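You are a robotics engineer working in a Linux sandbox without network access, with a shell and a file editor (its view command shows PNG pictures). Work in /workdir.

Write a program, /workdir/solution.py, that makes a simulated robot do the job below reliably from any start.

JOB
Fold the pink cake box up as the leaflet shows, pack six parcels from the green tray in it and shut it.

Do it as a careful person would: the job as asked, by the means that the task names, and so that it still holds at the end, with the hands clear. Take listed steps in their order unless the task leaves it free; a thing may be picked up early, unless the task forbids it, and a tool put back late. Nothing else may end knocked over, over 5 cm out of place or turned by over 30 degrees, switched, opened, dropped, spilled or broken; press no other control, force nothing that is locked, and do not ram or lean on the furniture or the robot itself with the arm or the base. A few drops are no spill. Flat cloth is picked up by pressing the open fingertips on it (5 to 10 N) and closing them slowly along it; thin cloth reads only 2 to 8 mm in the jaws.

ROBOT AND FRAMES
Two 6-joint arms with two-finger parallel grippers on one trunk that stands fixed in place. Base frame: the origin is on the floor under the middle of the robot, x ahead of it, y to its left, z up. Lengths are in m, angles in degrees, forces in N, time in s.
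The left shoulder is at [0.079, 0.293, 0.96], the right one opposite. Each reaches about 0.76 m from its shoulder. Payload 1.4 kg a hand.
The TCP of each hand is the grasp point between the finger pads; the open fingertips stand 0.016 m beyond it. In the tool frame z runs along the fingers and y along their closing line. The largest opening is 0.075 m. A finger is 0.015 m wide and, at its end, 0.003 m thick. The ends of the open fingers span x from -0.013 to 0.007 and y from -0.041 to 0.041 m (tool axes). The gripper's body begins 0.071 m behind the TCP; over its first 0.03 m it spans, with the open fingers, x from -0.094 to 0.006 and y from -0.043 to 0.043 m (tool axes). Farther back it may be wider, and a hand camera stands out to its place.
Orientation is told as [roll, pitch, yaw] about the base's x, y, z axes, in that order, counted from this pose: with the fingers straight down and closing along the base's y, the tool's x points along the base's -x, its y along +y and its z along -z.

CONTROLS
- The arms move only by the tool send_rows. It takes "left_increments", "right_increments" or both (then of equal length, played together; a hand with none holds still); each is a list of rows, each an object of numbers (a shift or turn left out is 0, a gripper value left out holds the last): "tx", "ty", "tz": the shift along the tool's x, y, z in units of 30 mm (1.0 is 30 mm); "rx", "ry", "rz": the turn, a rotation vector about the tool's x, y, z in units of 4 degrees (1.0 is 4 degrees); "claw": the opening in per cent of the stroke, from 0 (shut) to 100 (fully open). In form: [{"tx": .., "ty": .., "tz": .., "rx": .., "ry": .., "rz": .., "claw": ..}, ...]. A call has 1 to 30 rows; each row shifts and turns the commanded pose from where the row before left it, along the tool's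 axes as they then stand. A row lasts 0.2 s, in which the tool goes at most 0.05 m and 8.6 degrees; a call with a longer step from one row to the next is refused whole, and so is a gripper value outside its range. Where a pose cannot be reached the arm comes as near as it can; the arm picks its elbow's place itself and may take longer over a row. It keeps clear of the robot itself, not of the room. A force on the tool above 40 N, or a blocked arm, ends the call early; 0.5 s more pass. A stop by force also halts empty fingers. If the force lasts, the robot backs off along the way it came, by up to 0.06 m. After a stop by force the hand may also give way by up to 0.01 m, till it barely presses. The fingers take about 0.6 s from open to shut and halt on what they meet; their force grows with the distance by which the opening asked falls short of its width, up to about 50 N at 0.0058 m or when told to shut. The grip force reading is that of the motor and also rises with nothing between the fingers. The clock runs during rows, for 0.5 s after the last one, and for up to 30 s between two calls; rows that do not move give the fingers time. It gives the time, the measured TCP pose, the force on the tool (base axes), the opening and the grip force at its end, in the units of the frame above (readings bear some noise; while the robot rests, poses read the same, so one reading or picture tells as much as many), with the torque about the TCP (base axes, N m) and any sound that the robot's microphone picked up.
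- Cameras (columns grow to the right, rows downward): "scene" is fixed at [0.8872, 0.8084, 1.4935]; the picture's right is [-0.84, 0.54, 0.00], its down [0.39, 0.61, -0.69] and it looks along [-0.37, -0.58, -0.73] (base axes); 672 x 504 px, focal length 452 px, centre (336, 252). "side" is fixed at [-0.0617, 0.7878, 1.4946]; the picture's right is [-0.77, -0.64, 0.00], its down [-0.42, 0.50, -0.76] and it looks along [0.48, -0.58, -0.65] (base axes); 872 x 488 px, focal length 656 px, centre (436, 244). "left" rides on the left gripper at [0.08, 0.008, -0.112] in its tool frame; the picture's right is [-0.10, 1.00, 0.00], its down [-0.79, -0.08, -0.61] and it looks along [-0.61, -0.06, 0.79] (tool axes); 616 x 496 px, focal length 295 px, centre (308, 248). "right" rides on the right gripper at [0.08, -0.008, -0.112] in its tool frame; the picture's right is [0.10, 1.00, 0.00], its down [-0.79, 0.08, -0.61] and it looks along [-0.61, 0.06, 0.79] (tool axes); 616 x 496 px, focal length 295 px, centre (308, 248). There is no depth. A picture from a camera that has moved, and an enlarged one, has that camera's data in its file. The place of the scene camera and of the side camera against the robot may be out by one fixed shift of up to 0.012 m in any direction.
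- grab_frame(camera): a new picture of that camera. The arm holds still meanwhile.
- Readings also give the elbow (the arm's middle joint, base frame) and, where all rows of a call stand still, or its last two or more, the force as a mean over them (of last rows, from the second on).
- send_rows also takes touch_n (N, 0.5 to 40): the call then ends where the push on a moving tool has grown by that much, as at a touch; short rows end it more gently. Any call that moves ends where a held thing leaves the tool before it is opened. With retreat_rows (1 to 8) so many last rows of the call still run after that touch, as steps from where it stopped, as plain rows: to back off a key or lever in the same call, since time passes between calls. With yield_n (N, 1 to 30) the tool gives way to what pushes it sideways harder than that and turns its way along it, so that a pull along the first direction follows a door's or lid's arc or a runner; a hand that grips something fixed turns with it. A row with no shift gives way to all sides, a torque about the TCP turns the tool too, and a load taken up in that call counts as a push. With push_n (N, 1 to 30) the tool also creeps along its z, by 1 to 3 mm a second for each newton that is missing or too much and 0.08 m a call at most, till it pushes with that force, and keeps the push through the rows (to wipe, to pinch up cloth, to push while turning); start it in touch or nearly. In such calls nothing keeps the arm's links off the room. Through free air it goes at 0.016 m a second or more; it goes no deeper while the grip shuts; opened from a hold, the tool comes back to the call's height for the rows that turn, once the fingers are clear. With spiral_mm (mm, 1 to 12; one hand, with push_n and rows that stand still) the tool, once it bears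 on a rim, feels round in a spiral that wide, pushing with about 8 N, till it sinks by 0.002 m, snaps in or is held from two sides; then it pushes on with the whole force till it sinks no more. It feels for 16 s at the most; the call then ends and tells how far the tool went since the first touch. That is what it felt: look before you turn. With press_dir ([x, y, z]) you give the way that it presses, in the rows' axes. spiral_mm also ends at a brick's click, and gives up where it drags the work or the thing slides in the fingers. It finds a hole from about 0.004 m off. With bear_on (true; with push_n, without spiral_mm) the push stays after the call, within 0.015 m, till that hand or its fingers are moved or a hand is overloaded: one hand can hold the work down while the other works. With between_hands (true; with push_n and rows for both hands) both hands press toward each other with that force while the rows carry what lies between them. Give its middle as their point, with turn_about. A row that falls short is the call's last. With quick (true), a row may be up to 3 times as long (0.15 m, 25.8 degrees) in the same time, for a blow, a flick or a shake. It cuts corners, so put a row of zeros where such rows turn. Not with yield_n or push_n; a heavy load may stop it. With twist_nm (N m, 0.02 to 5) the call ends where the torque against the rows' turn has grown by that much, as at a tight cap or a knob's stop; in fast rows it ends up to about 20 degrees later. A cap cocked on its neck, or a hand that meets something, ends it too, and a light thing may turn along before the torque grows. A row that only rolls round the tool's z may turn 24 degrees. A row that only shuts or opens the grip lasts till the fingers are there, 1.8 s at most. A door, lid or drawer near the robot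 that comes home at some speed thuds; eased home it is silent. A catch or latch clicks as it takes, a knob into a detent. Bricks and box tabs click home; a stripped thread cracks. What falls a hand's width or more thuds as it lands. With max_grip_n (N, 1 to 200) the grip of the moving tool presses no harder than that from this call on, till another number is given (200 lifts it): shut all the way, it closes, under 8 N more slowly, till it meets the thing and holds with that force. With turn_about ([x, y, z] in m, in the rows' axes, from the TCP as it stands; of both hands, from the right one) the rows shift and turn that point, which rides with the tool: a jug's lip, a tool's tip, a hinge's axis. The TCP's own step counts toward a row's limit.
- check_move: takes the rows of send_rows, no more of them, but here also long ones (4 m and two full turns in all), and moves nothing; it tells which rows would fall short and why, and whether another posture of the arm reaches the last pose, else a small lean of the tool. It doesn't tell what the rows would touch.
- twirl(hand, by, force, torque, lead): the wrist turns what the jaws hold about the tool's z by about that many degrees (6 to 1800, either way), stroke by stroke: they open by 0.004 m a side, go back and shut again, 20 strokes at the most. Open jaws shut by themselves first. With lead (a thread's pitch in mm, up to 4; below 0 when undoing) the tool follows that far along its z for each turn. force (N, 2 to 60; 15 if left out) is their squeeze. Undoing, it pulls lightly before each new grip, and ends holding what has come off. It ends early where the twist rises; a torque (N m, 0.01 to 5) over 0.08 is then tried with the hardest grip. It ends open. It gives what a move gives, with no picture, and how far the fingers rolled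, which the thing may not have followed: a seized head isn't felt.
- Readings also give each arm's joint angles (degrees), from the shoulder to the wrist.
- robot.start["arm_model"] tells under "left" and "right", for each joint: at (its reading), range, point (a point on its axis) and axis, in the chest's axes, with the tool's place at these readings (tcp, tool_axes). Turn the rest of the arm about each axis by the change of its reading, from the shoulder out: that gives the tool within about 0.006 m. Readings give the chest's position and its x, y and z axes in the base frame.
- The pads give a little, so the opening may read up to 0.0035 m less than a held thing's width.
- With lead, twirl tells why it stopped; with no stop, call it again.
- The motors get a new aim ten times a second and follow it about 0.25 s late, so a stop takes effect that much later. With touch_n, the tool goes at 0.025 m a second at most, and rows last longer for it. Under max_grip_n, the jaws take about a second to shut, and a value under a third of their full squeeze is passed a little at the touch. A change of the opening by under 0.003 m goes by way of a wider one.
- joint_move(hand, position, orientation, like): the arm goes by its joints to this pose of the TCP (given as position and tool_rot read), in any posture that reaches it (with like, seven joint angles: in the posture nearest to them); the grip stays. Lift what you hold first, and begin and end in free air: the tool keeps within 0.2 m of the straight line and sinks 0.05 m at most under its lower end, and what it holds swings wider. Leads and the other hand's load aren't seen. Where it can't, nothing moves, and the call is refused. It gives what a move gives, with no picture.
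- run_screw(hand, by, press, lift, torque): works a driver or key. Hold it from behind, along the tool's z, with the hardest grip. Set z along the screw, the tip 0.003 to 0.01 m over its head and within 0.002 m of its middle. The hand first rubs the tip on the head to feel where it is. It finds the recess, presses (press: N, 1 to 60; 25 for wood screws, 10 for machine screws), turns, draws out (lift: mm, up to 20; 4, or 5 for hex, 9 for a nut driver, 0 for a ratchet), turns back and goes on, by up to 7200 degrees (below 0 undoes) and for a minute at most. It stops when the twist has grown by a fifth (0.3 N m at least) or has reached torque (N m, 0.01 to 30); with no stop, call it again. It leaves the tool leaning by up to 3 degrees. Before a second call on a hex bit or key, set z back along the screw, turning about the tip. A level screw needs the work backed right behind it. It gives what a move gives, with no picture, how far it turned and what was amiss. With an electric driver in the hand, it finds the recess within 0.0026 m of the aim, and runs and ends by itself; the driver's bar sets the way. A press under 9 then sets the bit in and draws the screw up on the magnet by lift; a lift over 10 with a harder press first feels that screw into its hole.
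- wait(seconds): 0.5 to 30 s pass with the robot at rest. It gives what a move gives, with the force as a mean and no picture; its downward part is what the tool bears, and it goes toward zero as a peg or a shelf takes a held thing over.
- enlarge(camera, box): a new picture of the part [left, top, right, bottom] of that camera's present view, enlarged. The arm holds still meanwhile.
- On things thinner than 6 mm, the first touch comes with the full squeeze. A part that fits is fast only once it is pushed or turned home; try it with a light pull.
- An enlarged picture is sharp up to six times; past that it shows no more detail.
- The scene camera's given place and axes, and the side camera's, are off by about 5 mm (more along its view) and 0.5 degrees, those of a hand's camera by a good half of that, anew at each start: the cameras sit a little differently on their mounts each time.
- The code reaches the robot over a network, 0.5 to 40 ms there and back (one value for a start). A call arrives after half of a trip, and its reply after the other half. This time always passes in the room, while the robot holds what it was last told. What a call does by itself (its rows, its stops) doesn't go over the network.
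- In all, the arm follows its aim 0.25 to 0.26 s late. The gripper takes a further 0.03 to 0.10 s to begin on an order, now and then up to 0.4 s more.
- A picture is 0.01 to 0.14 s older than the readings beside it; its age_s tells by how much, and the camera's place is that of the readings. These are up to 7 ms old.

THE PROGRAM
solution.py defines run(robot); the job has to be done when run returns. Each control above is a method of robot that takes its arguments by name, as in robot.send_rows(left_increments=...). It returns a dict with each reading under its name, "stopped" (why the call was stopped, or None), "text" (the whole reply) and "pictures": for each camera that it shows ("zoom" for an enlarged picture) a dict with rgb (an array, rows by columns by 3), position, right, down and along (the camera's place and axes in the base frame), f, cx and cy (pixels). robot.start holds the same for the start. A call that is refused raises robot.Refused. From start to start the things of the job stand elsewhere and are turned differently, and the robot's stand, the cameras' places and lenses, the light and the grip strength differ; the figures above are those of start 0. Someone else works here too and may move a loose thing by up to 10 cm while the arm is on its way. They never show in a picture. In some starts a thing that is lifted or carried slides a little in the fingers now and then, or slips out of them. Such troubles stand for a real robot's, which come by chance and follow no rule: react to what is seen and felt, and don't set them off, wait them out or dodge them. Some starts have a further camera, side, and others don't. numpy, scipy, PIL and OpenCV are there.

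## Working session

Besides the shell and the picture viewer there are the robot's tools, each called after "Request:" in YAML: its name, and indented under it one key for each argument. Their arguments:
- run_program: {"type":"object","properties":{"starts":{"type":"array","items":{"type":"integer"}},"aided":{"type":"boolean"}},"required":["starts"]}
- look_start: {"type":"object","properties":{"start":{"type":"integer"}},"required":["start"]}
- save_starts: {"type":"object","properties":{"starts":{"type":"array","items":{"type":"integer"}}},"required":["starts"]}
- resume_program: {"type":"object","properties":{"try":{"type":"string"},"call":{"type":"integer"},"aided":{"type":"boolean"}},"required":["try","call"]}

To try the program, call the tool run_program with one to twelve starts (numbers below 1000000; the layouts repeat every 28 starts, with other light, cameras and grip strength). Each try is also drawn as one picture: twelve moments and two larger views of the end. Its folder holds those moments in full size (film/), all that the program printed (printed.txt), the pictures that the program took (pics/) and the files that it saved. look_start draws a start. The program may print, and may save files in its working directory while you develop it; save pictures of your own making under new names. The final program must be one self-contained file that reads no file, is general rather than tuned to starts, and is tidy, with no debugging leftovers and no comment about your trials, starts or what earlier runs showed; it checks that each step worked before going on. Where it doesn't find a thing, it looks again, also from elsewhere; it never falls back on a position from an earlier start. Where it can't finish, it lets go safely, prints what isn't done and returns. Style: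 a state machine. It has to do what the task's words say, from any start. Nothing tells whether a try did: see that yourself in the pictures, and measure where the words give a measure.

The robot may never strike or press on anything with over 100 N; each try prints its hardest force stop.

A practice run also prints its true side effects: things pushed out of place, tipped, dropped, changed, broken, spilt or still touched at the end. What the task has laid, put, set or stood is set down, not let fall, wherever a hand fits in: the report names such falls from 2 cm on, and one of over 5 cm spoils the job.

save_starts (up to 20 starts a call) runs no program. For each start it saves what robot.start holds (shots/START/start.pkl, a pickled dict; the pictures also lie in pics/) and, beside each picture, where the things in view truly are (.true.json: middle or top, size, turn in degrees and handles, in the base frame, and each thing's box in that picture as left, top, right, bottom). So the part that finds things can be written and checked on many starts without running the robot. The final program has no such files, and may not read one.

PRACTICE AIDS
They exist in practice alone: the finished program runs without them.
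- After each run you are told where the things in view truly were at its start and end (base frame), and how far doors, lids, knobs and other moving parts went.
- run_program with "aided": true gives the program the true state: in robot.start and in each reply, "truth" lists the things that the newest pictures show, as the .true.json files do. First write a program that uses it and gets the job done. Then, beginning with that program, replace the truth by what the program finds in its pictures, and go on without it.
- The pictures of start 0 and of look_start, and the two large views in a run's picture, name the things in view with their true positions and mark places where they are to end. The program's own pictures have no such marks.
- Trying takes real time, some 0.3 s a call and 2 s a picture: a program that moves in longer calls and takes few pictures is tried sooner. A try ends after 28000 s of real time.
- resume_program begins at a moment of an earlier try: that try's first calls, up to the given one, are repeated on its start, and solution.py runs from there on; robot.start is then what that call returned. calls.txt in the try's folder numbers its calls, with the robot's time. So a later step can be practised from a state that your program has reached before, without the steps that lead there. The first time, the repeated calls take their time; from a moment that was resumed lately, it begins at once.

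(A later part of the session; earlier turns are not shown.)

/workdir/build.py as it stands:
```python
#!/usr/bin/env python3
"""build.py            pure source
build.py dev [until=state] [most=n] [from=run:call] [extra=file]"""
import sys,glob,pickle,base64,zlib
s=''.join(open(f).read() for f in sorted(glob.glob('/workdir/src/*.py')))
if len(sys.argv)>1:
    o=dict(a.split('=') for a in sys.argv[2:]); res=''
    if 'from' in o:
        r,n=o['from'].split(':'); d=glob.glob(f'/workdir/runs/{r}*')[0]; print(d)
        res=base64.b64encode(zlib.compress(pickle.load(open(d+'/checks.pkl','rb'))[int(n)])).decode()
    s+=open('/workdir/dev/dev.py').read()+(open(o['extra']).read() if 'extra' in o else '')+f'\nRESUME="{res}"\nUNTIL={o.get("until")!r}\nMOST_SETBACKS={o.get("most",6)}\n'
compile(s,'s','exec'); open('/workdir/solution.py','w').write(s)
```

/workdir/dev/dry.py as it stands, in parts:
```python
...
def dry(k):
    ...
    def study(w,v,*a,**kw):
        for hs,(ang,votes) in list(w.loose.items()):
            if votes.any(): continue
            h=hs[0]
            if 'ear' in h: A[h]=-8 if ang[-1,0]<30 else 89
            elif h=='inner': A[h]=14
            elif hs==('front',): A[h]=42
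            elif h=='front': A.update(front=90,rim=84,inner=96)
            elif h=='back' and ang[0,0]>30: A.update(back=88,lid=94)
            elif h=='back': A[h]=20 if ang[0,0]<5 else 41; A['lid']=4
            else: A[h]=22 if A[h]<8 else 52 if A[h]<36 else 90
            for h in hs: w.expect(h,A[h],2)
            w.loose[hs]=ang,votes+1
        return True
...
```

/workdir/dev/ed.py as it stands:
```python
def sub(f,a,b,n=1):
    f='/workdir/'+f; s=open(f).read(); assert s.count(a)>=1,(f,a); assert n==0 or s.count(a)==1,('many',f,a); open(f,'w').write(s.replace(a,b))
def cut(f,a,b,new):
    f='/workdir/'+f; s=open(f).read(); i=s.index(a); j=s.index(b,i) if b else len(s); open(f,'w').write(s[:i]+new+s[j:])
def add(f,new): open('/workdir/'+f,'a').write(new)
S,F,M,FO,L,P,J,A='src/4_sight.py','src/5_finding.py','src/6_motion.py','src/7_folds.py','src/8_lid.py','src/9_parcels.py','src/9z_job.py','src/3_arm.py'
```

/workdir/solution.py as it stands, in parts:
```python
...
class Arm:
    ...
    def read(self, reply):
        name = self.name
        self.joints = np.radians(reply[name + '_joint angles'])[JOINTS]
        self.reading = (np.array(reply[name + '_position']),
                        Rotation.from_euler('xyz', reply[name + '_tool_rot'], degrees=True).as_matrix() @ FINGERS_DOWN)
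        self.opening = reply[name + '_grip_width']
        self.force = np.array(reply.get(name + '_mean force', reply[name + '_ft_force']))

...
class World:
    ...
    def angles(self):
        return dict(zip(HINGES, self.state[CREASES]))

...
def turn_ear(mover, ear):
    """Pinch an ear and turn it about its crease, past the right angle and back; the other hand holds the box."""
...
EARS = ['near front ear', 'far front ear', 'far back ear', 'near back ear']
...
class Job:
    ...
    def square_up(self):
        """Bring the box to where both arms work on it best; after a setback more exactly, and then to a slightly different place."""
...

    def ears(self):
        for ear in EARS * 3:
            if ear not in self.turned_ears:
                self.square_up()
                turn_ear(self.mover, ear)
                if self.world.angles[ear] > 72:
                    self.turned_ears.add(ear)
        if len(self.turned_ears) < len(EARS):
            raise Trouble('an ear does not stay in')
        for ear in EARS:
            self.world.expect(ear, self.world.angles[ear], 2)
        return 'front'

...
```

View /tmp/a.png

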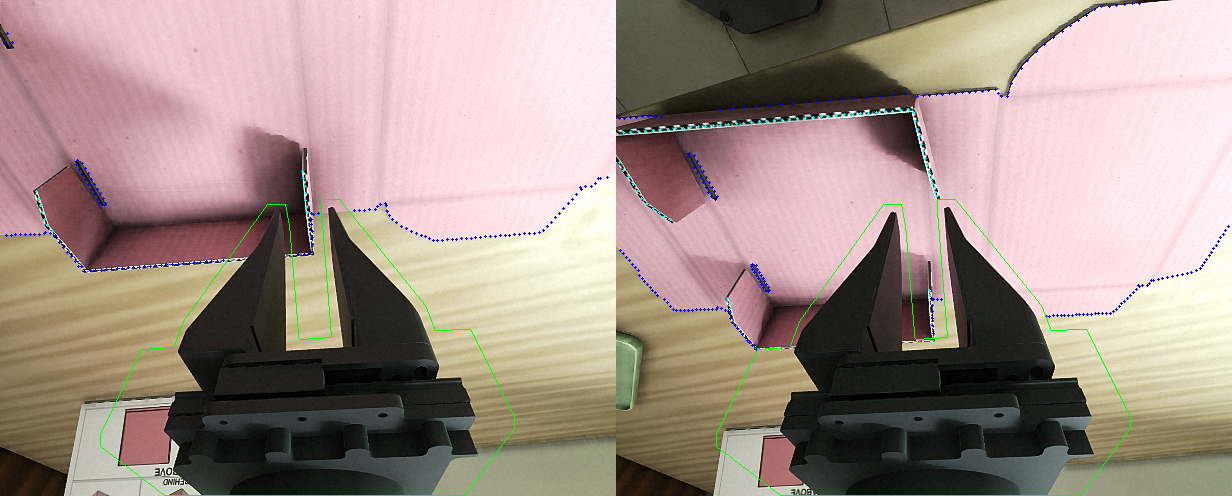

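```bash
cd /workdir; sed -n 210,275p runs/081_start208/calls.txt | awk '{printf "%s:%s(%.1f) ", $1, substr($4,1,4), $2-p; p=$2} /grab_frame/{print ""}'
```

```text
210:wait(363.9) 211:grab(0.0) 
212:send(3.8) 213:send(4.0) 214:wait(1.0) 215:grab(0.0) 
216:send(1.9) 217:wait(1.0) 218:grab(0.0) 
219:send(1.0) 220:send(1.3) 221:send(1.8) 222:send(6.5) 223:send(4.6) 224:send(1.9) 225:send(1.5) 226:send(3.8) 227:wait(1.0) 228:grab(0.1) 
229:send(4.1) 230:send(4.0) 231:wait(1.0) 232:grab(0.0) 
233:send(1.8) 234:wait(1.0) 235:grab(0.0) 
236:send(1.1) 237:send(1.3) 238:send(2.0) 239:send(6.5) 240:send(4.8) 241:send(1.9) 242:send(1.5) 243:send(3.8) 244:wait(1.0) 245:grab(0.1) 
246:send(3.3) 247:wait(1.0) 248:grab(0.1) 
249:send(0.9) 250:send(1.4) 251:send(1.5) 252:send(4.7) 253:send(2.8) 254:send(1.7) 255:wait(1.1) 256:grab(0.0) 
257:enla(0.1) 258:send(2.2) 259:wait(1.0) 260:grab(0.1) 
261:send(1.7) 262:send(3.8) 263:wait(1.0) 264:grab(0.0) 
265:send(1.1) 266:send(1.5) 267:send(1.3) 268:send(1.6) 269:send(1.7) 270:send(3.4) 271:send(1.5) 272:send(1.5) 273:wait(1.1) 274:grab(0.0) 
275:enla(0.2) 
```

```bash
cd /workdir; cat > /tmp/e4.py <<'EOF'
exec(open('/workdir/dev/ed.py').read())
cut(J,'''    def ears(self):''','''        if len(self.turned_ears) < len(EARS):''','''    def ears(self):
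        """An ear that falls short of square stands on the front or back wall and wedges it down, so it is turned again."""
        for allowance, ear in product((0, 1, 14), EARS):
            if ear not in self.turned_ears:
                self.square_up()
                turn_ear(self.mover, ear)
                if self.world.angles[ear] > (89 if 'back' in ear else 87) - allowance:
                    self.turned_ears.add(ear)
''')
EOF
python3 /tmp/e4.py; ./build.py; diff solution.py bak/solution_080.py; sed -i "s/A\[h\]=-8 if ang\[-1,0\]<30 else 89/A[h]=-8 if ang[-1,0]<30 else 79 if 'near back' in h and A[h]<50 or 'far front' in h and A[h]<50 else 90/" dev/dry.py; timeout 400 python3 dev/dry.py 12 8 23 21; python3 -m pyflakes solution.py 2>/dev/null | head
```

```text
1613,1616c1613
<     """Pinch an ear and turn it about its crease, past the right angle and back; the other hand holds the box.
< 
<     A front ear must not cover its slot. A back ear must clear the back wall's crease: held over for longer, it stays farther in.
<     """
---
>     """Pinch an ear and turn it about its crease, past the right angle and back; the other hand holds the box."""
1622,1623c1619
<     start = world.angles[ear]
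<     rows_held, rest = (45, min(91, 0.648 * end - 6.2)) if 'back' in ear else (18, min(89, 0.565 * (end - 13.5) + 10))
---
>     start, rest = world.angles[ear], min(89, 0.565 * (end - 13.5) + 10)
1632c1628
<     mover.follow('left', out + out[-1:] * rows_held + back + back[-1:])
---
>     mover.follow('left', out + out[-1:] * 18 + back + back[-1:])
2553,2554c2549
<         """An ear that falls short of square stands on the front or back wall and wedges it down, so it is turned again."""
<         for allowance, ear in product((0, 1, 14), EARS):
---
>         for ear in EARS * 3:
2558c2553
<                 if self.world.angles[ear] > (89 if 'back' in ear else 87) - allowance:
---
>                 if self.world.angles[ear] > 72:
12: [475 195  24] [388 202  24] [400 220  -8] r12 l0 r12 l0 r12 l0 r12 l0 r12 l0 r12 l0 | done t=1085 calls 566 pics 124 cpu 29
8: [510 150   9] [448 206   9] [458 243 -15] r24 l0 r24 l0 r24 l0 r24 l0 r24 l0 r24 l0 | done t=1101 calls 566 pics 124 cpu 26
23: [550 255  36] [440 256  36] [453 251 -15] r24 l0 r24 l0 r50L l0 r24 l0 r24 l0 r46L l0 | done t=1097 calls 568 pics 124 cpu 26
21: [450 205 -30] [388 207 -30] [400 220  -8] r12 l0 r12 l0 r24 l0 r12 l0 r12 l0 r12 l0 | done t=1090 calls 567 pics 124 cpu 30
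```

```bash
cd /workdir; cp solution.py bak/solution_082.py; cp -r src bak/src_082
```

```text
(no output)
```

Request:
run_program:
  starts: [196,203,204,206,209,217,218,219,220,222,223,236]
  aided: false

```text
start 196: the program ran to its end; ended at 1415 s after 820 calls; force stops 0; side effects: none; picture: runs/083_start196/film.png
truly, at the start (base frame, m): pink cake box middle [0.498, 0.286, 0.721], turned -14.0 degrees; parcel middle [0.421, -0.111, 0.733], turned -44.0 degrees; pink cake box inside top [0.498, 0.288, 0.723], turned -14.0 degrees; parcel middle [0.491, -0.174, 0.733], turned -37.0 degrees; parcel middle [0.44, -0.232, 0.733], turned -46.0 degrees; parcel middle [0.543, -0.115, 0.733], turned -45.0 degrees; parcel middle [0.473, -0.053, 0.733], turned -40.0 degrees; parcel middle [0.369, -0.17, 0.733], turned -39.0 degrees; pink cake box left front ear middle [0.355, 0.205, 0.721], turned to -0.0 degrees (shut 90.0, open 0.0); pink cake box inner wall middle [0.458, 0.124, 0.721], turned to -0.0 degrees (shut 90.0, open 0.0); pink cake box wall top middle [0.464, 0.151, 0.721], turned to -0.0 degrees (shut 90.0, open 0.0); pink cake box front wall middle [0.471, 0.178, 0.721], turned to -0.0 degrees (shut 90.0, open 0.0); pink cake box left side middle [0.382, 0.315, 0.721], turned to 0.0 degrees (shut 90.0, open 0.0); green tray middle [0.456, -0.143, 0.726], turned -42.0 degrees; pink cake box right front ear middle [0.586, 0.148, 0.721], turned to -0.0 degrees (shut 90.0, open 0.0)
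truly, at the end (base frame, m): pink cake box middle [0.414, 0.209, 0.721], turned -11.0 degrees; parcel middle [0.474, 0.24, 0.732], turned 79.0 degrees; pink cake box inside top [0.415, 0.211, 0.723], turned -11.0 degrees; parcel middle [0.37, 0.26, 0.732], turned 78.0 degrees; parcel middle [0.423, 0.251, 0.732], turned 78.0 degrees; parcel middle [0.459, 0.17, 0.732], turned -101.0 degrees; parcel middle [0.357, 0.191, 0.732], turned -100.0 degrees; parcel middle [0.409, 0.181, 0.732], turned -101.0 degrees; pink cake box left back ear middle [0.364, 0.304, 0.746], turned to 89.4 degrees (shut 90.0, open 0.0); pink cake box back wall middle [0.431, 0.295, 0.746], turned to 87.6 degrees (shut 90.0, open 0.0); pink cake box left lid wing middle [0.329, 0.23, 0.749], turned to 96.0 degrees (shut 90.0, open 0.0); pink cake box left side middle [0.321, 0.227, 0.746], turned to 89.6 degrees (shut 90.0, open 0.0); pink cake box lid middle [0.416, 0.216, 0.768], turned to 94.2 degrees (shut 90.0, open 0.0); pink cake box right back ear middle [0.496, 0.279, 0.746], turned to 89.6 degrees (shut 90.0, open 0.0); pink cake box left front ear middle [0.334, 0.14, 0.746], turned to 89.6 degrees (shut 90.0, open 0.0); pink cake box wall top middle [0.399, 0.127, 0.771], turned to 82.4 degrees (shut 90.0, open 0.0)
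truly, parts that move: pink cake box left front ear turns from 90 (shut) to 0 (open) degrees: -0 at the start, -26.4 to 155.6 on the way, 89.6 at the end; pink cake box inner wall turns from 90 (shut) to 0 (open) degrees: -0 at the start, -0 to 105.3 on the way, 96.7 at the end; pink cake box wall top turns from 90 (shut) to 0 (open) degrees: -0 at the start, -0.3 to 97.9 on the way, 82.4 at the end; pink cake box front wall turns from 90 (shut) to 0 (open) degrees: -0 at the start, -1.9 to 90.5 on the way, 89.5 at the end; pink cake box left side turns from 90 (shut) to 0 (open) degrees: 0 at the start, 0 to 147.4 on the way, 89.6 at the end; pink cake box right front ear turns from 90 (shut) to 0 (open) degrees: -0 at the start, -38.7 to 156.3 on the way, 89.6 at the end; pink cake box left back ear turns from 90 (shut) to 0 (open) degrees: 0 at the start, -26.7 to 155.9 on the way, 89.4 at the end; pink cake box back wall turns from 90 (shut) to 0 (open) degrees: -0 at the start, -0.2 to 90.5 on the way, 87.6 at the end

start 203: the program ran to its end; ended at 1459 s after 829 calls; force stops 0; side effects: none; picture: runs/083_start203/film.png
truly, at the start (base frame, m): pink cake box middle [0.383, 0.287, 0.721], turned 20.0 degrees; parcel middle [0.362, -0.089, 0.733], turned 84.0 degrees; pink cake box inside top [0.382, 0.288, 0.723], turned 20.0 degrees; parcel middle [0.517, -0.112, 0.733], turned 85.0 degrees; parcel middle [0.453, -0.007, 0.733], turned 87.0 degrees; parcel middle [0.376, 0.004, 0.733], turned 79.0 degrees; parcel middle [0.53, -0.019, 0.733], turned 78.0 degrees; parcel middle [0.439, -0.1, 0.733], turned 80.0 degrees; pink cake box left front ear middle [0.309, 0.14, 0.721], turned to -0.0 degrees (shut 90.0, open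 0.0); pink cake box left side middle [0.271, 0.246, 0.721], turned to 0.0 degrees (shut 90.0, open 0.0); pink cake box front wall middle [0.421, 0.182, 0.721], turned to -0.0 degrees (shut 90.0, open 0.0); pink cake box wall top middle [0.43, 0.156, 0.721], turned to -0.0 degrees (shut 90.0, open 0.0); pink cake box inner wall middle [0.44, 0.13, 0.721], turned to -0.0 degrees (shut 90.0, open 0.0); pink cake box left back ear middle [0.233, 0.35, 0.721], turned to 0.0 degrees (shut 90.0, open 0.0); pink cake box back wall middle [0.345, 0.391, 0.721], turned to -0.0 degrees (shut 90.0, open 0.0); pink cake box right front ear middle [0.533, 0.221, 0.721], turned to -0.0 degrees (shut 90.0, open 0.0)
truly, at the end (base frame, m): pink cake box middle [0.396, 0.211, 0.721], turned -9.0 degrees; parcel middle [0.455, 0.243, 0.732], turned 81.0 degrees; pink cake box inside top [0.397, 0.213, 0.723], turned -9.0 degrees; parcel middle [0.354, 0.262, 0.732], turned 81.0 degrees; parcel middle [0.402, 0.249, 0.732], turned 81.0 degrees; parcel middle [0.44, 0.166, 0.732], turned -100.0 degrees; parcel middle [0.338, 0.186, 0.732], turned -100.0 degrees; parcel middle [0.391, 0.178, 0.732], turned -99.0 degrees; pink cake box left back ear middle [0.344, 0.304, 0.746], turned to 89.4 degrees (shut 90.0, open 0.0); pink cake box back wall middle [0.411, 0.297, 0.746], turned to 87.6 degrees (shut 90.0, open 0.0); pink cake box left lid wing middle [0.31, 0.23, 0.748], turned to 93.5 degrees (shut 90.0, open 0.0); pink cake box left side middle [0.303, 0.226, 0.746], turned to 89.9 degrees (shut 90.0, open 0.0); pink cake box lid middle [0.398, 0.218, 0.767], turned to 94.7 degrees (shut 90.0, open 0.0); pink cake box right back ear middle [0.476, 0.282, 0.746], turned to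 89.4 degrees (shut 90.0, open 0.0); pink cake box left front ear middle [0.319, 0.139, 0.746], turned to 89.6 degrees (shut 90.0, open 0.0); pink cake box wall top middle [0.383, 0.128, 0.771], turned to 80.2 degrees (shut 90.0, open 0.0)
truly, parts that move: pink cake box left front ear turns from 90 (shut) to 0 (open) degrees: -0 at the start, -27.8 to 155.7 on the way, 89.6 at the end; pink cake box left side turns from 90 (shut) to 0 (open) degrees: 0 at the start, 0 to 148.2 on the way, 89.9 at the end; pink cake box front wall turns from 90 (shut) to 0 (open) degrees: -0 at the start, -1.7 to 90.5 on the way, 89.5 at the end; pink cake box wall top turns from 90 (shut) to 0 (open) degrees: -0 at the start, -0.3 to 97.3 on the way, 80.2 at the end; pink cake box inner wall turns from 90 (shut) to 0 (open) degrees: -0 at the start, -0 to 110.7 on the way, 98.8 at the end; pink cake box left back ear turns from 90 (shut) to 0 (open) degrees: 0 at the start, -27.8 to 155.7 on the way, 89.4 at the end; pink cake box back wall turns from 90 (shut) to 0 (open) degrees: -0 at the start, -0.4 to 90.5 on the way, 87.6 at the end; pink cake box right front ear turns from 90 (shut) to 0 (open) degrees: -0 at the start, -46.4 to 156.2 on the way, 89.6 at the end
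Trying to pack the parcels: the left hand was stopped on its way (stopped in row 3 (left hand): the held thing left the tool; the commanded pose is now the measured one)
Trying to pack the parcels: the left hand was stopped on its way (stopped in row 3 (left hand): the held thing left the tool; the commanded pose is now the measured one)

start 204: the program ran to its end; ended at 1730 s after 938 calls; force stops 0; side effects: none; picture: runs/083_start204/film.png
truly, at the start (base frame, m): pink cake box middle [0.491, 0.158, 0.721], turned 8.0 degrees; parcel middle [0.644, -0.219, 0.733], turned 70.0 degrees; pink cake box inside top [0.491, 0.16, 0.723], turned 8.0 degrees; parcel middle [0.494, -0.176, 0.733], turned 71.0 degrees; parcel middle [0.569, -0.198, 0.733], turned 79.0 degrees; parcel middle [0.543, -0.288, 0.733], turned 72.0 degrees; parcel middle [0.468, -0.267, 0.733], turned 76.0 degrees; parcel middle [0.618, -0.309, 0.733], turned 77.0 degrees; pink cake box left front ear middle [0.389, 0.03, 0.721], turned to -0.0 degrees (shut 90.0, open 0.0); pink cake box left side middle [0.373, 0.141, 0.721], turned to 0.0 degrees (shut 90.0, open 0.0); pink cake box front wall middle [0.507, 0.048, 0.721], turned to -0.0 degrees (shut 90.0, open 0.0); pink cake box wall top middle [0.511, 0.02, 0.721], turned to -0.0 degrees (shut 90.0, open 0.0); pink cake box left back ear middle [0.358, 0.251, 0.721], turned to 0.0 degrees (shut 90.0, open 0.0); pink cake box inner wall middle [0.514, -0.007, 0.721], turned to -0.0 degrees (shut 90.0, open 0.0); pink cake box back wall middle [0.476, 0.268, 0.721], turned to -0.0 degrees (shut 90.0, open 0.0); pink cake box right front ear middle [0.625, 0.063, 0.721], turned to -0.0 degrees (shut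 90.0, open 0.0)
truly, at the end (base frame, m): pink cake box middle [0.432, 0.248, 0.721], turned -13.0 degrees; parcel middle [0.49, 0.277, 0.732], turned 77.0 degrees; pink cake box inside top [0.432, 0.25, 0.723], turned -13.0 degrees; parcel middle [0.39, 0.301, 0.732], turned 77.0 degrees; parcel middle [0.441, 0.289, 0.732], turned 79.0 degrees; parcel middle [0.474, 0.207, 0.732], turned -102.0 degrees; parcel middle [0.373, 0.229, 0.732], turned -102.0 degrees; parcel middle [0.425, 0.217, 0.732], turned -102.0 degrees; pink cake box left back ear middle [0.384, 0.344, 0.746], turned to 89.6 degrees (shut 90.0, open 0.0); pink cake box left lid wing middle [0.347, 0.272, 0.749], turned to 96.0 degrees (shut 90.0, open 0.0); pink cake box left side middle [0.339, 0.269, 0.746], turned to 89.6 degrees (shut 90.0, open 0.0); pink cake box back wall middle [0.451, 0.333, 0.746], turned to 87.6 degrees (shut 90.0, open 0.0); pink cake box lid middle [0.433, 0.255, 0.768], turned to 94.4 degrees (shut 90.0, open 0.0); pink cake box left front ear middle [0.349, 0.181, 0.746], turned to 89.6 degrees (shut 90.0, open 0.0); pink cake box right back ear middle [0.515, 0.314, 0.746], turned to 89.6 degrees (shut 90.0, open 0.0); pink cake box wall top middle [0.413, 0.166, 0.771], turned to 85.9 degrees (shut 90.0, open 0.0)
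truly, parts that move: pink cake box left front ear turns from 90 (shut) to 0 (open) degrees: -0 at the start, -10.3 to 155.7 on the way, 89.6 at the end; pink cake box left side turns from 90 (shut) to 0 (open) degrees: 0 at the start, 0 to 141.1 on the way, 89.6 at the end; pink cake box front wall turns from 90 (shut) to 0 (open) degrees: -0 at the start, -1.5 to 90.6 on the way, 89.4 at the end; pink cake box wall top turns from 90 (shut) to 0 (open) degrees: -0 at the start, -0.3 to 98 on the way, 85.9 at the end; pink cake box left back ear turns from 90 (shut) to 0 (open) degrees: 0 at the start, -10.6 to 155 on the way, 89.6 at the end; pink cake box inner wall turns from 90 (shut) to 0 (open) degrees: -0 at the start, -0 to 109.2 on the way, 93.3 at the end; pink cake box back wall turns from 90 (shut) to 0 (open) degrees: -0 at the start, -0.3 to 90.5 on the way, 87.6 at the end; pink cake box right front ear turns from 90 (shut) to 0 (open) degrees: -0 at the start, -27.8 to 155.8 on the way, 89.6 at the end
Trying to pack the parcels: a parcel is not where it was
Trying to pack the parcels: a parcel does not lie flat
Trying to pack the parcels: a parcel was missed or slipped
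Trying to pack the parcels: a parcel is not where it was
Trying to pack the parcels: a parcel is not where it was
Trying to pack the parcels: a parcel was missed or slipped

start 206: the program ran to its end; ended at 1409 s after 805 calls; force stops 0; side effects: none; picture: runs/083_start206/film.png
truly, at the start (base frame, m): pink cake box middle [0.439, 0.249, 0.721], turned 8.0 degrees; parcel middle [0.477, -0.081, 0.733], turned 42.0 degrees; pink cake box inside top [0.439, 0.251, 0.723], turned 8.0 degrees; parcel middle [0.41, -0.148, 0.733], turned 47.0 degrees; parcel middle [0.521, -0.258, 0.733], turned 48.0 degrees; parcel middle [0.465, -0.203, 0.733], turned 43.0 degrees; parcel middle [0.587, -0.191, 0.733], turned 41.0 degrees; parcel middle [0.532, -0.136, 0.733], turned 50.0 degrees; green tray middle [0.499, -0.169, 0.726], turned 45.0 degrees; pink cake box left front ear middle [0.337, 0.121, 0.721], turned to -0.0 degrees (shut 90.0, open 0.0); pink cake box left side middle [0.321, 0.232, 0.721], turned to 0.0 degrees (shut 90.0, open 0.0); pink cake box wall top middle [0.458, 0.111, 0.721], turned to -0.0 degrees (shut 90.0, open 0.0); pink cake box front wall middle [0.455, 0.139, 0.721], turned to -0.0 degrees (shut 90.0, open 0.0); pink cake box inner wall middle [0.462, 0.084, 0.721], turned to -0.0 degrees (shut 90.0, open 0.0); pink cake box left back ear middle [0.306, 0.342, 0.721], turned to 0.0 degrees (shut 90.0, open 0.0); pink cake box back wall middle [0.424, 0.359, 0.721], turned to -0.0 degrees (shut 90.0, open 0.0)
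truly, at the end (base frame, m): pink cake box middle [0.403, 0.223, 0.721], turned -12.0 degrees; parcel middle [0.461, 0.254, 0.732], turned 78.0 degrees; pink cake box inside top [0.403, 0.225, 0.723], turned -12.0 degrees; parcel middle [0.361, 0.276, 0.732], turned 78.0 degrees; parcel middle [0.412, 0.265, 0.732], turned 78.0 degrees; parcel middle [0.449, 0.186, 0.732], turned -103.0 degrees; parcel middle [0.346, 0.209, 0.732], turned -102.0 degrees; parcel middle [0.399, 0.197, 0.732], turned -102.0 degrees; pink cake box left back ear middle [0.355, 0.319, 0.746], turned to 89.4 degrees (shut 90.0, open 0.0); pink cake box left lid wing middle [0.316, 0.247, 0.748], turned to 91.1 degrees (shut 90.0, open 0.0); pink cake box left side middle [0.31, 0.244, 0.746], turned to 89.7 degrees (shut 90.0, open 0.0); pink cake box back wall middle [0.422, 0.309, 0.746], turned to 87.6 degrees (shut 90.0, open 0.0); pink cake box lid middle [0.404, 0.23, 0.767], turned to 94.7 degrees (shut 90.0, open 0.0); pink cake box right back ear middle [0.486, 0.29, 0.746], turned to 89.7 degrees (shut 90.0, open 0.0); pink cake box left front ear middle [0.321, 0.156, 0.746], turned to 89.6 degrees (shut 90.0, open 0.0); pink cake box wall top middle [0.385, 0.142, 0.771], turned to 82.6 degrees (shut 90.0, open 0.0)
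truly, parts that move: pink cake box left front ear turns from 90 (shut) to 0 (open) degrees: -0 at the start, -40.5 to 155.6 on the way, 89.6 at the end; pink cake box left side turns from 90 (shut) to 0 (open) degrees: 0 at the start, 0 to 151.5 on the way, 89.7 at the end; pink cake box wall top turns from 90 (shut) to 0 (open) degrees: -0 at the start, -0.3 to 97.5 on the way, 82.6 at the end; pink cake box front wall turns from 90 (shut) to 0 (open) degrees: -0 at the start, -0.8 to 90.5 on the way, 89.5 at the end; pink cake box inner wall turns from 90 (shut) to 0 (open) degrees: -0 at the start, -0.1 to 109.9 on the way, 96.5 at the end; pink cake box left back ear turns from 90 (shut) to 0 (open) degrees: 0 at the start, -41 to 155.8 on the way, 89.4 at the end; pink cake box back wall turns from 90 (shut) to 0 (open) degrees: -0 at the start, -0.4 to 90.5 on the way, 87.6 at the end; pink cake box lid turns from 90 (shut) to 0 (open) degrees: 0 at the start, -0.1 to 94.7 on the way, 94.7 at the end

start 209: the program ran to its end; ended at 1751 s after 1027 calls; force stops 0; side effects: cb tray was pushed out of place; picture: runs/083_start209/film.png
truly, at the start (base frame, m): pink cake box middle [0.495, 0.188, 0.721], turned 33.0 degrees; parcel middle [0.588, -0.098, 0.733], turned 17.0 degrees; pink cake box inside top [0.494, 0.189, 0.723], turned 33.0 degrees; parcel middle [0.615, -0.171, 0.733], turned 25.0 degrees; parcel middle [0.5, -0.131, 0.733], turned 22.0 degrees; parcel middle [0.554, -0.277, 0.733], turned 23.0 degrees; parcel middle [0.527, -0.204, 0.733], turned 18.0 degrees; parcel middle [0.642, -0.245, 0.733], turned 16.0 degrees; pink cake box left side middle [0.395, 0.123, 0.721], turned to 0.0 degrees (shut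 90.0, open 0.0); pink cake box left back ear middle [0.335, 0.216, 0.721], turned to 0.0 degrees (shut 90.0, open 0.0); pink cake box left front ear middle [0.456, 0.029, 0.721], turned to -0.0 degrees (shut 90.0, open 0.0); pink cake box back wall middle [0.435, 0.281, 0.721], turned to -0.0 degrees (shut 90.0, open 0.0); pink cake box front wall middle [0.555, 0.094, 0.721], turned to -0.0 degrees (shut 90.0, open 0.0); pink cake box left lid wing middle [0.284, 0.314, 0.721], turned to 0.0 degrees (shut 90.0, open 0.0); pink cake box wall top middle [0.57, 0.071, 0.721], turned to -0.0 degrees (shut 90.0, open 0.0); pink cake box inner wall middle [0.585, 0.048, 0.721], turned to -0.0 degrees (shut 90.0, open 0.0)
truly, at the end (base frame, m): pink cake box middle [0.409, 0.213, 0.721], turned -10.0 degrees; parcel middle [0.47, 0.243, 0.732], turned 80.0 degrees; pink cake box inside top [0.409, 0.215, 0.723], turned -10.0 degrees; parcel middle [0.367, 0.26, 0.732], turned 79.0 degrees; parcel middle [0.455, 0.175, 0.732], turned -100.0 degrees; parcel middle [0.418, 0.25, 0.732], turned 80.0 degrees; parcel middle [0.353, 0.195, 0.732], turned -100.0 degrees; parcel middle [0.404, 0.184, 0.732], turned -100.0 degrees; pink cake box left back ear middle [0.358, 0.307, 0.746], turned to 89.6 degrees (shut 90.0, open 0.0); pink cake box back wall middle [0.424, 0.299, 0.746], turned to 87.6 degrees (shut 90.0, open 0.0); pink cake box left lid wing middle [0.321, 0.233, 0.748], turned to 88.4 degrees (shut 90.0, open 0.0); pink cake box left side middle [0.316, 0.23, 0.746], turned to 89.9 degrees (shut 90.0, open 0.0); pink cake box lid middle [0.41, 0.22, 0.767], turned to 94.7 degrees (shut 90.0, open 0.0); pink cake box right back ear middle [0.49, 0.283, 0.746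], turned to 89.7 degrees (shut 90.0, open 0.0); pink cake box left front ear middle [0.33, 0.142, 0.746], turned to 89.6 degrees (shut 90.0, open 0.0); pink cake box wall top middle [0.394, 0.131, 0.771], turned to 85.0 degrees (shut 90.0, open 0.0)
truly, parts that move: pink cake box left side turns from 90 (shut) to 0 (open) degrees: 0 at the start, 0 to 144.7 on the way, 89.9 at the end; pink cake box left back ear turns from 90 (shut) to 0 (open) degrees: 0 at the start, -19.5 to 155.8 on the way, 89.6 at the end; pink cake box left front ear turns from 90 (shut) to 0 (open) degrees: -0 at the start, -22.1 to 155.7 on the way, 89.6 at the end; pink cake box back wall turns from 90 (shut) to 0 (open) degrees: -0 at the start, -0.5 to 90.5 on the way, 87.6 at the end; pink cake box front wall turns from 90 (shut) to 0 (open) degrees: -0 at the start, -2.2 to 90.6 on the way, 89.4 at the end; pink cake box left lid wing turns from 90 (shut) to 0 (open) degrees: 0 at the start, 0 to 153.6 on the way, 88.4 at the end; pink cake box wall top turns from 90 (shut) to 0 (open) degrees: -0 at the start, -0.3 to 98.6 on the way, 85 at the end; pink cake box inner wall turns from 90 (shut) to 0 (open) degrees: -0 at the start, -0.1 to 109.4 on the way, 94.1 at the end
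Trying to fold the lid's flaps: the box is not where it was
Trying to fold the lid's flaps: the box has moved
Trying to pack the parcels: the right hand was stopped on its way (stopped in row 8 (right hand): the held thing left the tool; the commanded pose is now the measured one)
Trying to pack the parcels: a parcel is not where it was
Trying to pack the parcels: a parcel was missed or slipped

start 217: the program ran to its end; ended at 1425 s after 823 calls; force stops 1, the hardest at 40 N; side effects: none; picture: runs/083_start217/film.png
truly, at the start (base frame, m): pink cake box middle [0.451, 0.208, 0.721], turned -28.0 degrees; parcel middle [0.474, -0.108, 0.733], turned 85.0 degrees; pink cake box inside top [0.452, 0.21, 0.723], turned -28.0 degrees; parcel middle [0.551, -0.121, 0.733], turned 76.0 degrees; parcel middle [0.459, -0.2, 0.733], turned 78.0 degrees; parcel middle [0.397, -0.095, 0.733], turned 77.0 degrees; parcel middle [0.536, -0.213, 0.733], turned 83.0 degrees; parcel middle [0.382, -0.187, 0.733], turned 82.0 degrees; pink cake box left front ear middle [0.293, 0.166, 0.721], turned to -0.0 degrees (shut 90.0, open 0.0); pink cake box inner wall middle [0.372, 0.062, 0.721], turned to -0.0 degrees (shut 90.0, open 0.0); pink cake box wall top middle [0.385, 0.086, 0.721], turned to -0.0 degrees (shut 90.0, open 0.0); pink cake box front wall middle [0.399, 0.11, 0.721], turned to -0.0 degrees (shut 90.0, open 0.0); pink cake box left side middle [0.346, 0.265, 0.721], turned to 0.0 degrees (shut 90.0, open 0.0); pink cake box right front ear middle [0.503, 0.053, 0.721], turned to -0.0 degrees (shut 90.0, open 0.0); green tray middle [0.467, -0.154, 0.726], turned 80.0 degrees; pink cake box right side middle [0.556, 0.152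, 0.721], turned to 0.0 degrees (shut 90.0, open 0.0)
truly, at the end (base frame, m): pink cake box middle [0.394, 0.224, 0.721], turned -10.0 degrees; parcel middle [0.454, 0.257, 0.732], turned 80.0 degrees; pink cake box inside top [0.394, 0.226, 0.723], turned -10.0 degrees; parcel middle [0.35, 0.276, 0.732], turned 80.0 degrees; parcel middle [0.402, 0.263, 0.732], turned 80.0 degrees; parcel middle [0.441, 0.188, 0.732], turned -101.0 degrees; parcel middle [0.339, 0.206, 0.732], turned -100.0 degrees; parcel middle [0.389, 0.197, 0.732], turned -100.0 degrees; pink cake box left back ear middle [0.342, 0.318, 0.746], turned to 90.1 degrees (shut 90.0, open 0.0); pink cake box back wall middle [0.409, 0.31, 0.746], turned to 87.8 degrees (shut 90.0, open 0.0); pink cake box left lid wing middle [0.307, 0.244, 0.748], turned to 94.6 degrees (shut 90.0, open 0.0); pink cake box left side middle [0.3, 0.241, 0.746], turned to 89.6 degrees (shut 90.0, open 0.0); pink cake box lid middle [0.395, 0.231, 0.767], turned to 94.5 degrees (shut 90.0, open 0.0); pink cake box right back ear middle [0.474, 0.294, 0.746], turned to 90.1 degrees (shut 90.0, open 0.0); pink cake box left front ear middle [0.315, 0.154, 0.746], turned to 89.6 degrees (shut 90.0, open 0.0); pink cake box wall top middle [0.379, 0.142, 0.771], turned to 80.6 degrees (shut 90.0, open 0.0)
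truly, parts that move: pink cake box left front ear turns from 90 (shut) to 0 (open) degrees: -0 at the start, -27.8 to 156.1 on the way, 89.6 at the end; pink cake box inner wall turns from 90 (shut) to 0 (open) degrees: -0 at the start, -0.1 to 108.3 on the way, 98.5 at the end; pink cake box wall top turns from 90 (shut) to 0 (open) degrees: -0 at the start, -0.3 to 98.5 on the way, 80.6 at the end; pink cake box front wall turns from 90 (shut) to 0 (open) degrees: -0 at the start, -1.5 to 90.6 on the way, 89.5 at the end; pink cake box left side turns from 90 (shut) to 0 (open) degrees: 0 at the start, 0 to 148.3 on the way, 89.6 at the end; pink cake box right front ear turns from 90 (shut) to 0 (open) degrees: -0 at the start, -30.7 to 156.3 on the way, 89.6 at the end; pink cake box right side turns from 90 (shut) to 0 (open) degrees: 0 at the start, 0 to 149.2 on the way, 89.6 at the end; pink cake box back wall turns from 90 (shut) to 0 (open) degrees: -0 at the start, -0.5 to 90.5 on the way, 87.8 at the end
Trying to pack the parcels: a parcel is not where it was

start 218: the program ran to its end; ended at 1495 s after 852 calls; force stops 0; side effects: none; picture: runs/083_start218/film.png
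truly, at the start (base frame, m): pink cake box middle [0.524, 0.177, 0.721], turned -20.0 degrees; parcel middle [0.499, -0.109, 0.733], turned 25.0 degrees; pink cake box inside top [0.524, 0.179, 0.723], turned -20.0 degrees; parcel middle [0.571, -0.247, 0.733], turned 24.0 degrees; parcel middle [0.452, -0.222, 0.733], turned 26.0 degrees; parcel middle [0.415, -0.152, 0.733], turned 30.0 degrees; parcel middle [0.535, -0.178, 0.733], turned 33.0 degrees; parcel middle [0.488, -0.291, 0.733], turned 31.0 degrees; pink cake box left front ear middle [0.374, 0.112, 0.721], turned to -0.0 degrees (shut 90.0, open 0.0); pink cake box left side middle [0.411, 0.218, 0.721], turned to 0.0 degrees (shut 90.0, open 0.0); pink cake box inner wall middle [0.467, 0.021, 0.721], turned to -0.0 degrees (shut 90.0, open 0.0); pink cake box wall top middle [0.477, 0.046, 0.721], turned to -0.0 degrees (shut 90.0, open 0.0); pink cake box front wall middle [0.486, 0.073, 0.721], turned to -0.0 degrees (shut 90.0, open 0.0); pink cake box left back ear middle [0.449, 0.322, 0.721], turned to 0.0 degrees (shut 90.0, open 0.0); pink cake box right front ear middle [0.598, 0.031, 0.721], turned to -0.0 degrees (shut 90.0, open 0.0)
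truly, at the end (base frame, m): pink cake box middle [0.401, 0.224, 0.721], turned -12.0 degrees; parcel middle [0.46, 0.253, 0.732], turned 77.0 degrees; pink cake box inside top [0.401, 0.225, 0.723], turned -12.0 degrees; parcel middle [0.36, 0.275, 0.732], turned 77.0 degrees; parcel middle [0.409, 0.262, 0.732], turned 77.0 degrees; parcel middle [0.445, 0.183, 0.732], turned -104.0 degrees; parcel middle [0.344, 0.204, 0.732], turned -102.0 degrees; parcel middle [0.395, 0.195, 0.732], turned 77.0 degrees; pink cake box left back ear middle [0.353, 0.319, 0.746], turned to 89.7 degrees (shut 90.0, open 0.0); pink cake box left lid wing middle [0.314, 0.247, 0.748], turned to 90.3 degrees (shut 90.0, open 0.0); pink cake box back wall middle [0.419, 0.309, 0.746], turned to 87.6 degrees (shut 90.0, open 0.0); pink cake box left side middle [0.308, 0.244, 0.746], turned to 89.6 degrees (shut 90.0, open 0.0); pink cake box lid middle [0.402, 0.23, 0.768], turned to 94.5 degrees (shut 90.0, open 0.0); pink cake box right back ear middle [0.484, 0.291, 0.746], turned to 89.8 degrees (shut 90.0, open 0.0); pink cake box left front ear middle [0.319, 0.156, 0.746], turned to 89.6 degrees (shut 90.0, open 0.0); pink cake box wall top middle [0.383, 0.142, 0.771], turned to 86.8 degrees (shut 90.0, open 0.0)
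truly, parts that move: pink cake box left front ear turns from 90 (shut) to 0 (open) degrees: -0 at the start, -25.8 to 155.3 on the way, 89.6 at the end; pink cake box left side turns from 90 (shut) to 0 (open) degrees: 0 at the start, 0 to 147.2 on the way, 89.6 at the end; pink cake box inner wall turns from 90 (shut) to 0 (open) degrees: -0 at the start, -0 to 110.5 on the way, 92.3 at the end; pink cake box wall top turns from 90 (shut) to 0 (open) degrees: -0 at the start, -0.3 to 97.5 on the way, 86.8 at the end; pink cake box front wall turns from 90 (shut) to 0 (open) degrees: -0 at the start, -1.4 to 90.6 on the way, 89.4 at the end; pink cake box left back ear turns from 90 (shut) to 0 (open) degrees: 0 at the start, -26.2 to 155.5 on the way, 89.7 at the end; pink cake box right front ear turns from 90 (shut) to 0 (open) degrees: -0 at the start, -29.7 to 155.6 on the way, 89.6 at the end; pink cake box back wall turns from 90 (shut) to 0 (open) degrees: -0 at the start, -0.3 to 90.5 on the way, 87.6 at the end
Trying to pack the parcels: a parcel was missed or slipped

start 219: the program ran to its end; ended at 1429 s after 831 calls; force stops 0; side effects: none; picture: runs/083_start219/film.png
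truly, at the start (base frame, m): pink cake box middle [0.549, 0.25, 0.721], turned 37.0 degrees; parcel middle [0.625, -0.144, 0.733], turned -82.0 degrees; pink cake box inside top [0.548, 0.251, 0.723], turned 37.0 degrees; parcel middle [0.697, -0.045, 0.733], turned -85.0 degrees; parcel middle [0.619, -0.05, 0.733], turned -89.0 degrees; parcel middle [0.541, -0.055, 0.733], turned -84.0 degrees; parcel middle [0.547, -0.149, 0.733], turned -91.0 degrees; parcel middle [0.703, -0.139, 0.733], turned -90.0 degrees; pink cake box left back ear middle [0.387, 0.267, 0.721], turned to 0.0 degrees (shut 90.0, open 0.0); pink cake box left side middle [0.454, 0.178, 0.721], turned to 0.0 degrees (shut 90.0, open 0.0); pink cake box left lid wing middle [0.329, 0.36, 0.721], turned to 0.0 degrees (shut 90.0, open 0.0); pink cake box left front ear middle [0.522, 0.089, 0.721], turned to -0.0 degrees (shut 90.0, open 0.0); pink cake box back wall middle [0.482, 0.339, 0.721], turned to -0.0 degrees (shut 90.0, open 0.0); pink cake box lid middle [0.418, 0.424, 0.721], turned to -0.0 degrees (shut 90.0, open 0.0); pink cake box front wall middle [0.616, 0.161, 0.721], turned to -0.0 degrees (shut 90.0, open 0.0); pink cake box wall top middle [0.633, 0.139, 0.721], turned to -0.0 degrees (shut 90.0, open 0.0)
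truly, at the end (base frame, m): pink cake box middle [0.463, 0.235, 0.721], turned -16.0 degrees; parcel middle [0.525, 0.258, 0.732], turned -107.0 degrees; pink cake box inside top [0.464, 0.236, 0.723], turned -16.0 degrees; parcel middle [0.426, 0.289, 0.732], turned -106.0 degrees; parcel middle [0.476, 0.277, 0.732], turned -106.0 degrees; parcel middle [0.508, 0.194, 0.732], turned 74.0 degrees; parcel middle [0.405, 0.221, 0.732], turned 74.0 degrees; parcel middle [0.455, 0.206, 0.732], turned 74.0 degrees; pink cake box left back ear middle [0.421, 0.333, 0.746], turned to 89.4 degrees (shut 90.0, open 0.0); pink cake box left lid wing middle [0.379, 0.263, 0.748], turned to 94.4 degrees (shut 90.0, open 0.0); pink cake box left side middle [0.372, 0.26, 0.746], turned to 89.9 degrees (shut 90.0, open 0.0); pink cake box back wall middle [0.487, 0.319, 0.746], turned to 87.6 degrees (shut 90.0, open 0.0); pink cake box lid middle [0.465, 0.241, 0.767], turned to 94.7 degrees (shut 90.0, open 0.0); pink cake box left front ear middle [0.378, 0.172, 0.746], turned to 89.6 degrees (shut 90.0, open 0.0); pink cake box wall top middle [0.441, 0.154, 0.771], turned to 82.4 degrees (shut 90.0, open 0.0); pink cake box right back ear middle [0.55, 0.297, 0.746], turned to 89.4 degrees (shut 90.0, open 0.0)
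truly, parts that move: pink cake box left back ear turns from 90 (shut) to 0 (open) degrees: 0 at the start, -32 to 156 on the way, 89.4 at the end; pink cake box left side turns from 90 (shut) to 0 (open) degrees: 0 at the start, 0 to 149.2 on the way, 89.9 at the end; pink cake box left lid wing turns from 90 (shut) to 0 (open) degrees: 0 at the start, 0 to 159.8 on the way, 94.4 at the end; pink cake box left front ear turns from 90 (shut) to 0 (open) degrees: -0 at the start, -31.6 to 155.8 on the way, 89.6 at the end; pink cake box back wall turns from 90 (shut) to 0 (open) degrees: -0 at the start, -0.7 to 90.6 on the way, 87.6 at the end; pink cake box lid turns from 90 (shut) to 0 (open) degrees: -0 at the start, -0.2 to 94.7 on the way, 94.7 at the end; pink cake box front wall turns from 90 (shut) to 0 (open) degrees: -0 at the start, -1.6 to 90.6 on the way, 89.5 at the end; pink cake box wall top turns from 90 (shut) to 0 (open) degrees: -0 at the start, -0.3 to 98.6 on the way, 82.4 at the end
Trying to pack the parcels: the box has moved

start 220: the program ran to its end; ended at 1152 s after 795 calls; force stops 43, the hardest at 65 N; side effects: none; picture: runs/083_start220/film.png
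truly, at the start (base frame, m): pink cake box middle [0.459, 0.185, 0.721], turned -6.0 degrees; parcel middle [0.5, -0.338, 0.733], turned 38.0 degrees; pink cake box inside top [0.459, 0.187, 0.723], turned -6.0 degrees; parcel middle [0.454, -0.274, 0.733], turned 33.0 degrees; parcel middle [0.486, -0.156, 0.733], turned 32.0 degrees; parcel middle [0.409, -0.211, 0.733], turned 37.0 degrees; parcel middle [0.531, -0.22, 0.733], turned 40.0 degrees; parcel middle [0.576, -0.283, 0.733], turned 31.0 degrees; pink cake box left front ear middle [0.329, 0.085, 0.721], turned to -0.0 degrees (shut 90.0, open 0.0); pink cake box front wall middle [0.448, 0.074, 0.721], turned to -0.0 degrees (shut 90.0, open 0.0); pink cake box wall top middle [0.445, 0.046, 0.721], turned to -0.0 degrees (shut 90.0, open 0.0); pink cake box left side middle [0.34, 0.197, 0.721], turned to 0.0 degrees (shut 90.0, open 0.0); pink cake box inner wall middle [0.442, 0.019, 0.721], turned to -0.0 degrees (shut 90.0, open 0.0); pink cake box left back ear middle [0.351, 0.307, 0.721], turned to 0.0 degrees (shut 90.0, open 0.0); pink cake box right front ear middle [0.566, 0.061, 0.721], turned to -0.0 degrees (shut 90.0, open 0.0); green tray middle [0.493, -0.247, 0.726], turned 35.0 degrees
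truly, at the end (base frame, m): pink cake box middle [0.444, 0.3, 0.722], turned -20.0 degrees; parcel middle [0.5, -0.338, 0.733], turned 38.0 degrees; pink cake box inside top [0.445, 0.302, 0.723], turned -20.0 degrees; parcel middle [0.454, -0.274, 0.733], turned 33.0 degrees; parcel middle [0.486, -0.156, 0.733], turned 32.0 degrees; parcel middle [0.409, -0.211, 0.733], turned 37.0 degrees; parcel middle [0.531, -0.22, 0.733], turned 40.0 degrees; parcel middle [0.576, -0.283, 0.733], turned 31.0 degrees; pink cake box left side middle [0.354, 0.333, 0.746], turned to 86.8 degrees (shut 90.0, open 0.0); pink cake box left back ear middle [0.408, 0.401, 0.747], turned to 90.8 degrees (shut 90.0, open 0.0); pink cake box left front ear middle [0.352, 0.244, 0.748], turned to 88.7 degrees (shut 90.0, open 0.0); pink cake box left lid wing middle [0.418, 0.545, 0.722], turned to 0.9 degrees (shut 90.0, open 0.0); pink cake box back wall middle [0.482, 0.405, 0.722], turned to -0.1 degrees (shut 90.0, open 0.0); pink cake box inner wall middle [0.404, 0.19, 0.765], turned to 53.7 degrees (shut 90.0, open 0.0); pink cake box right back ear middle [0.537, 0.354, 0.748], turned to 92.1 degrees (shut 90.0, open 0.0); pink cake box front wall middle [0.406, 0.198, 0.731], turned to 23.0 degrees (shut 90.0, open 0.0)
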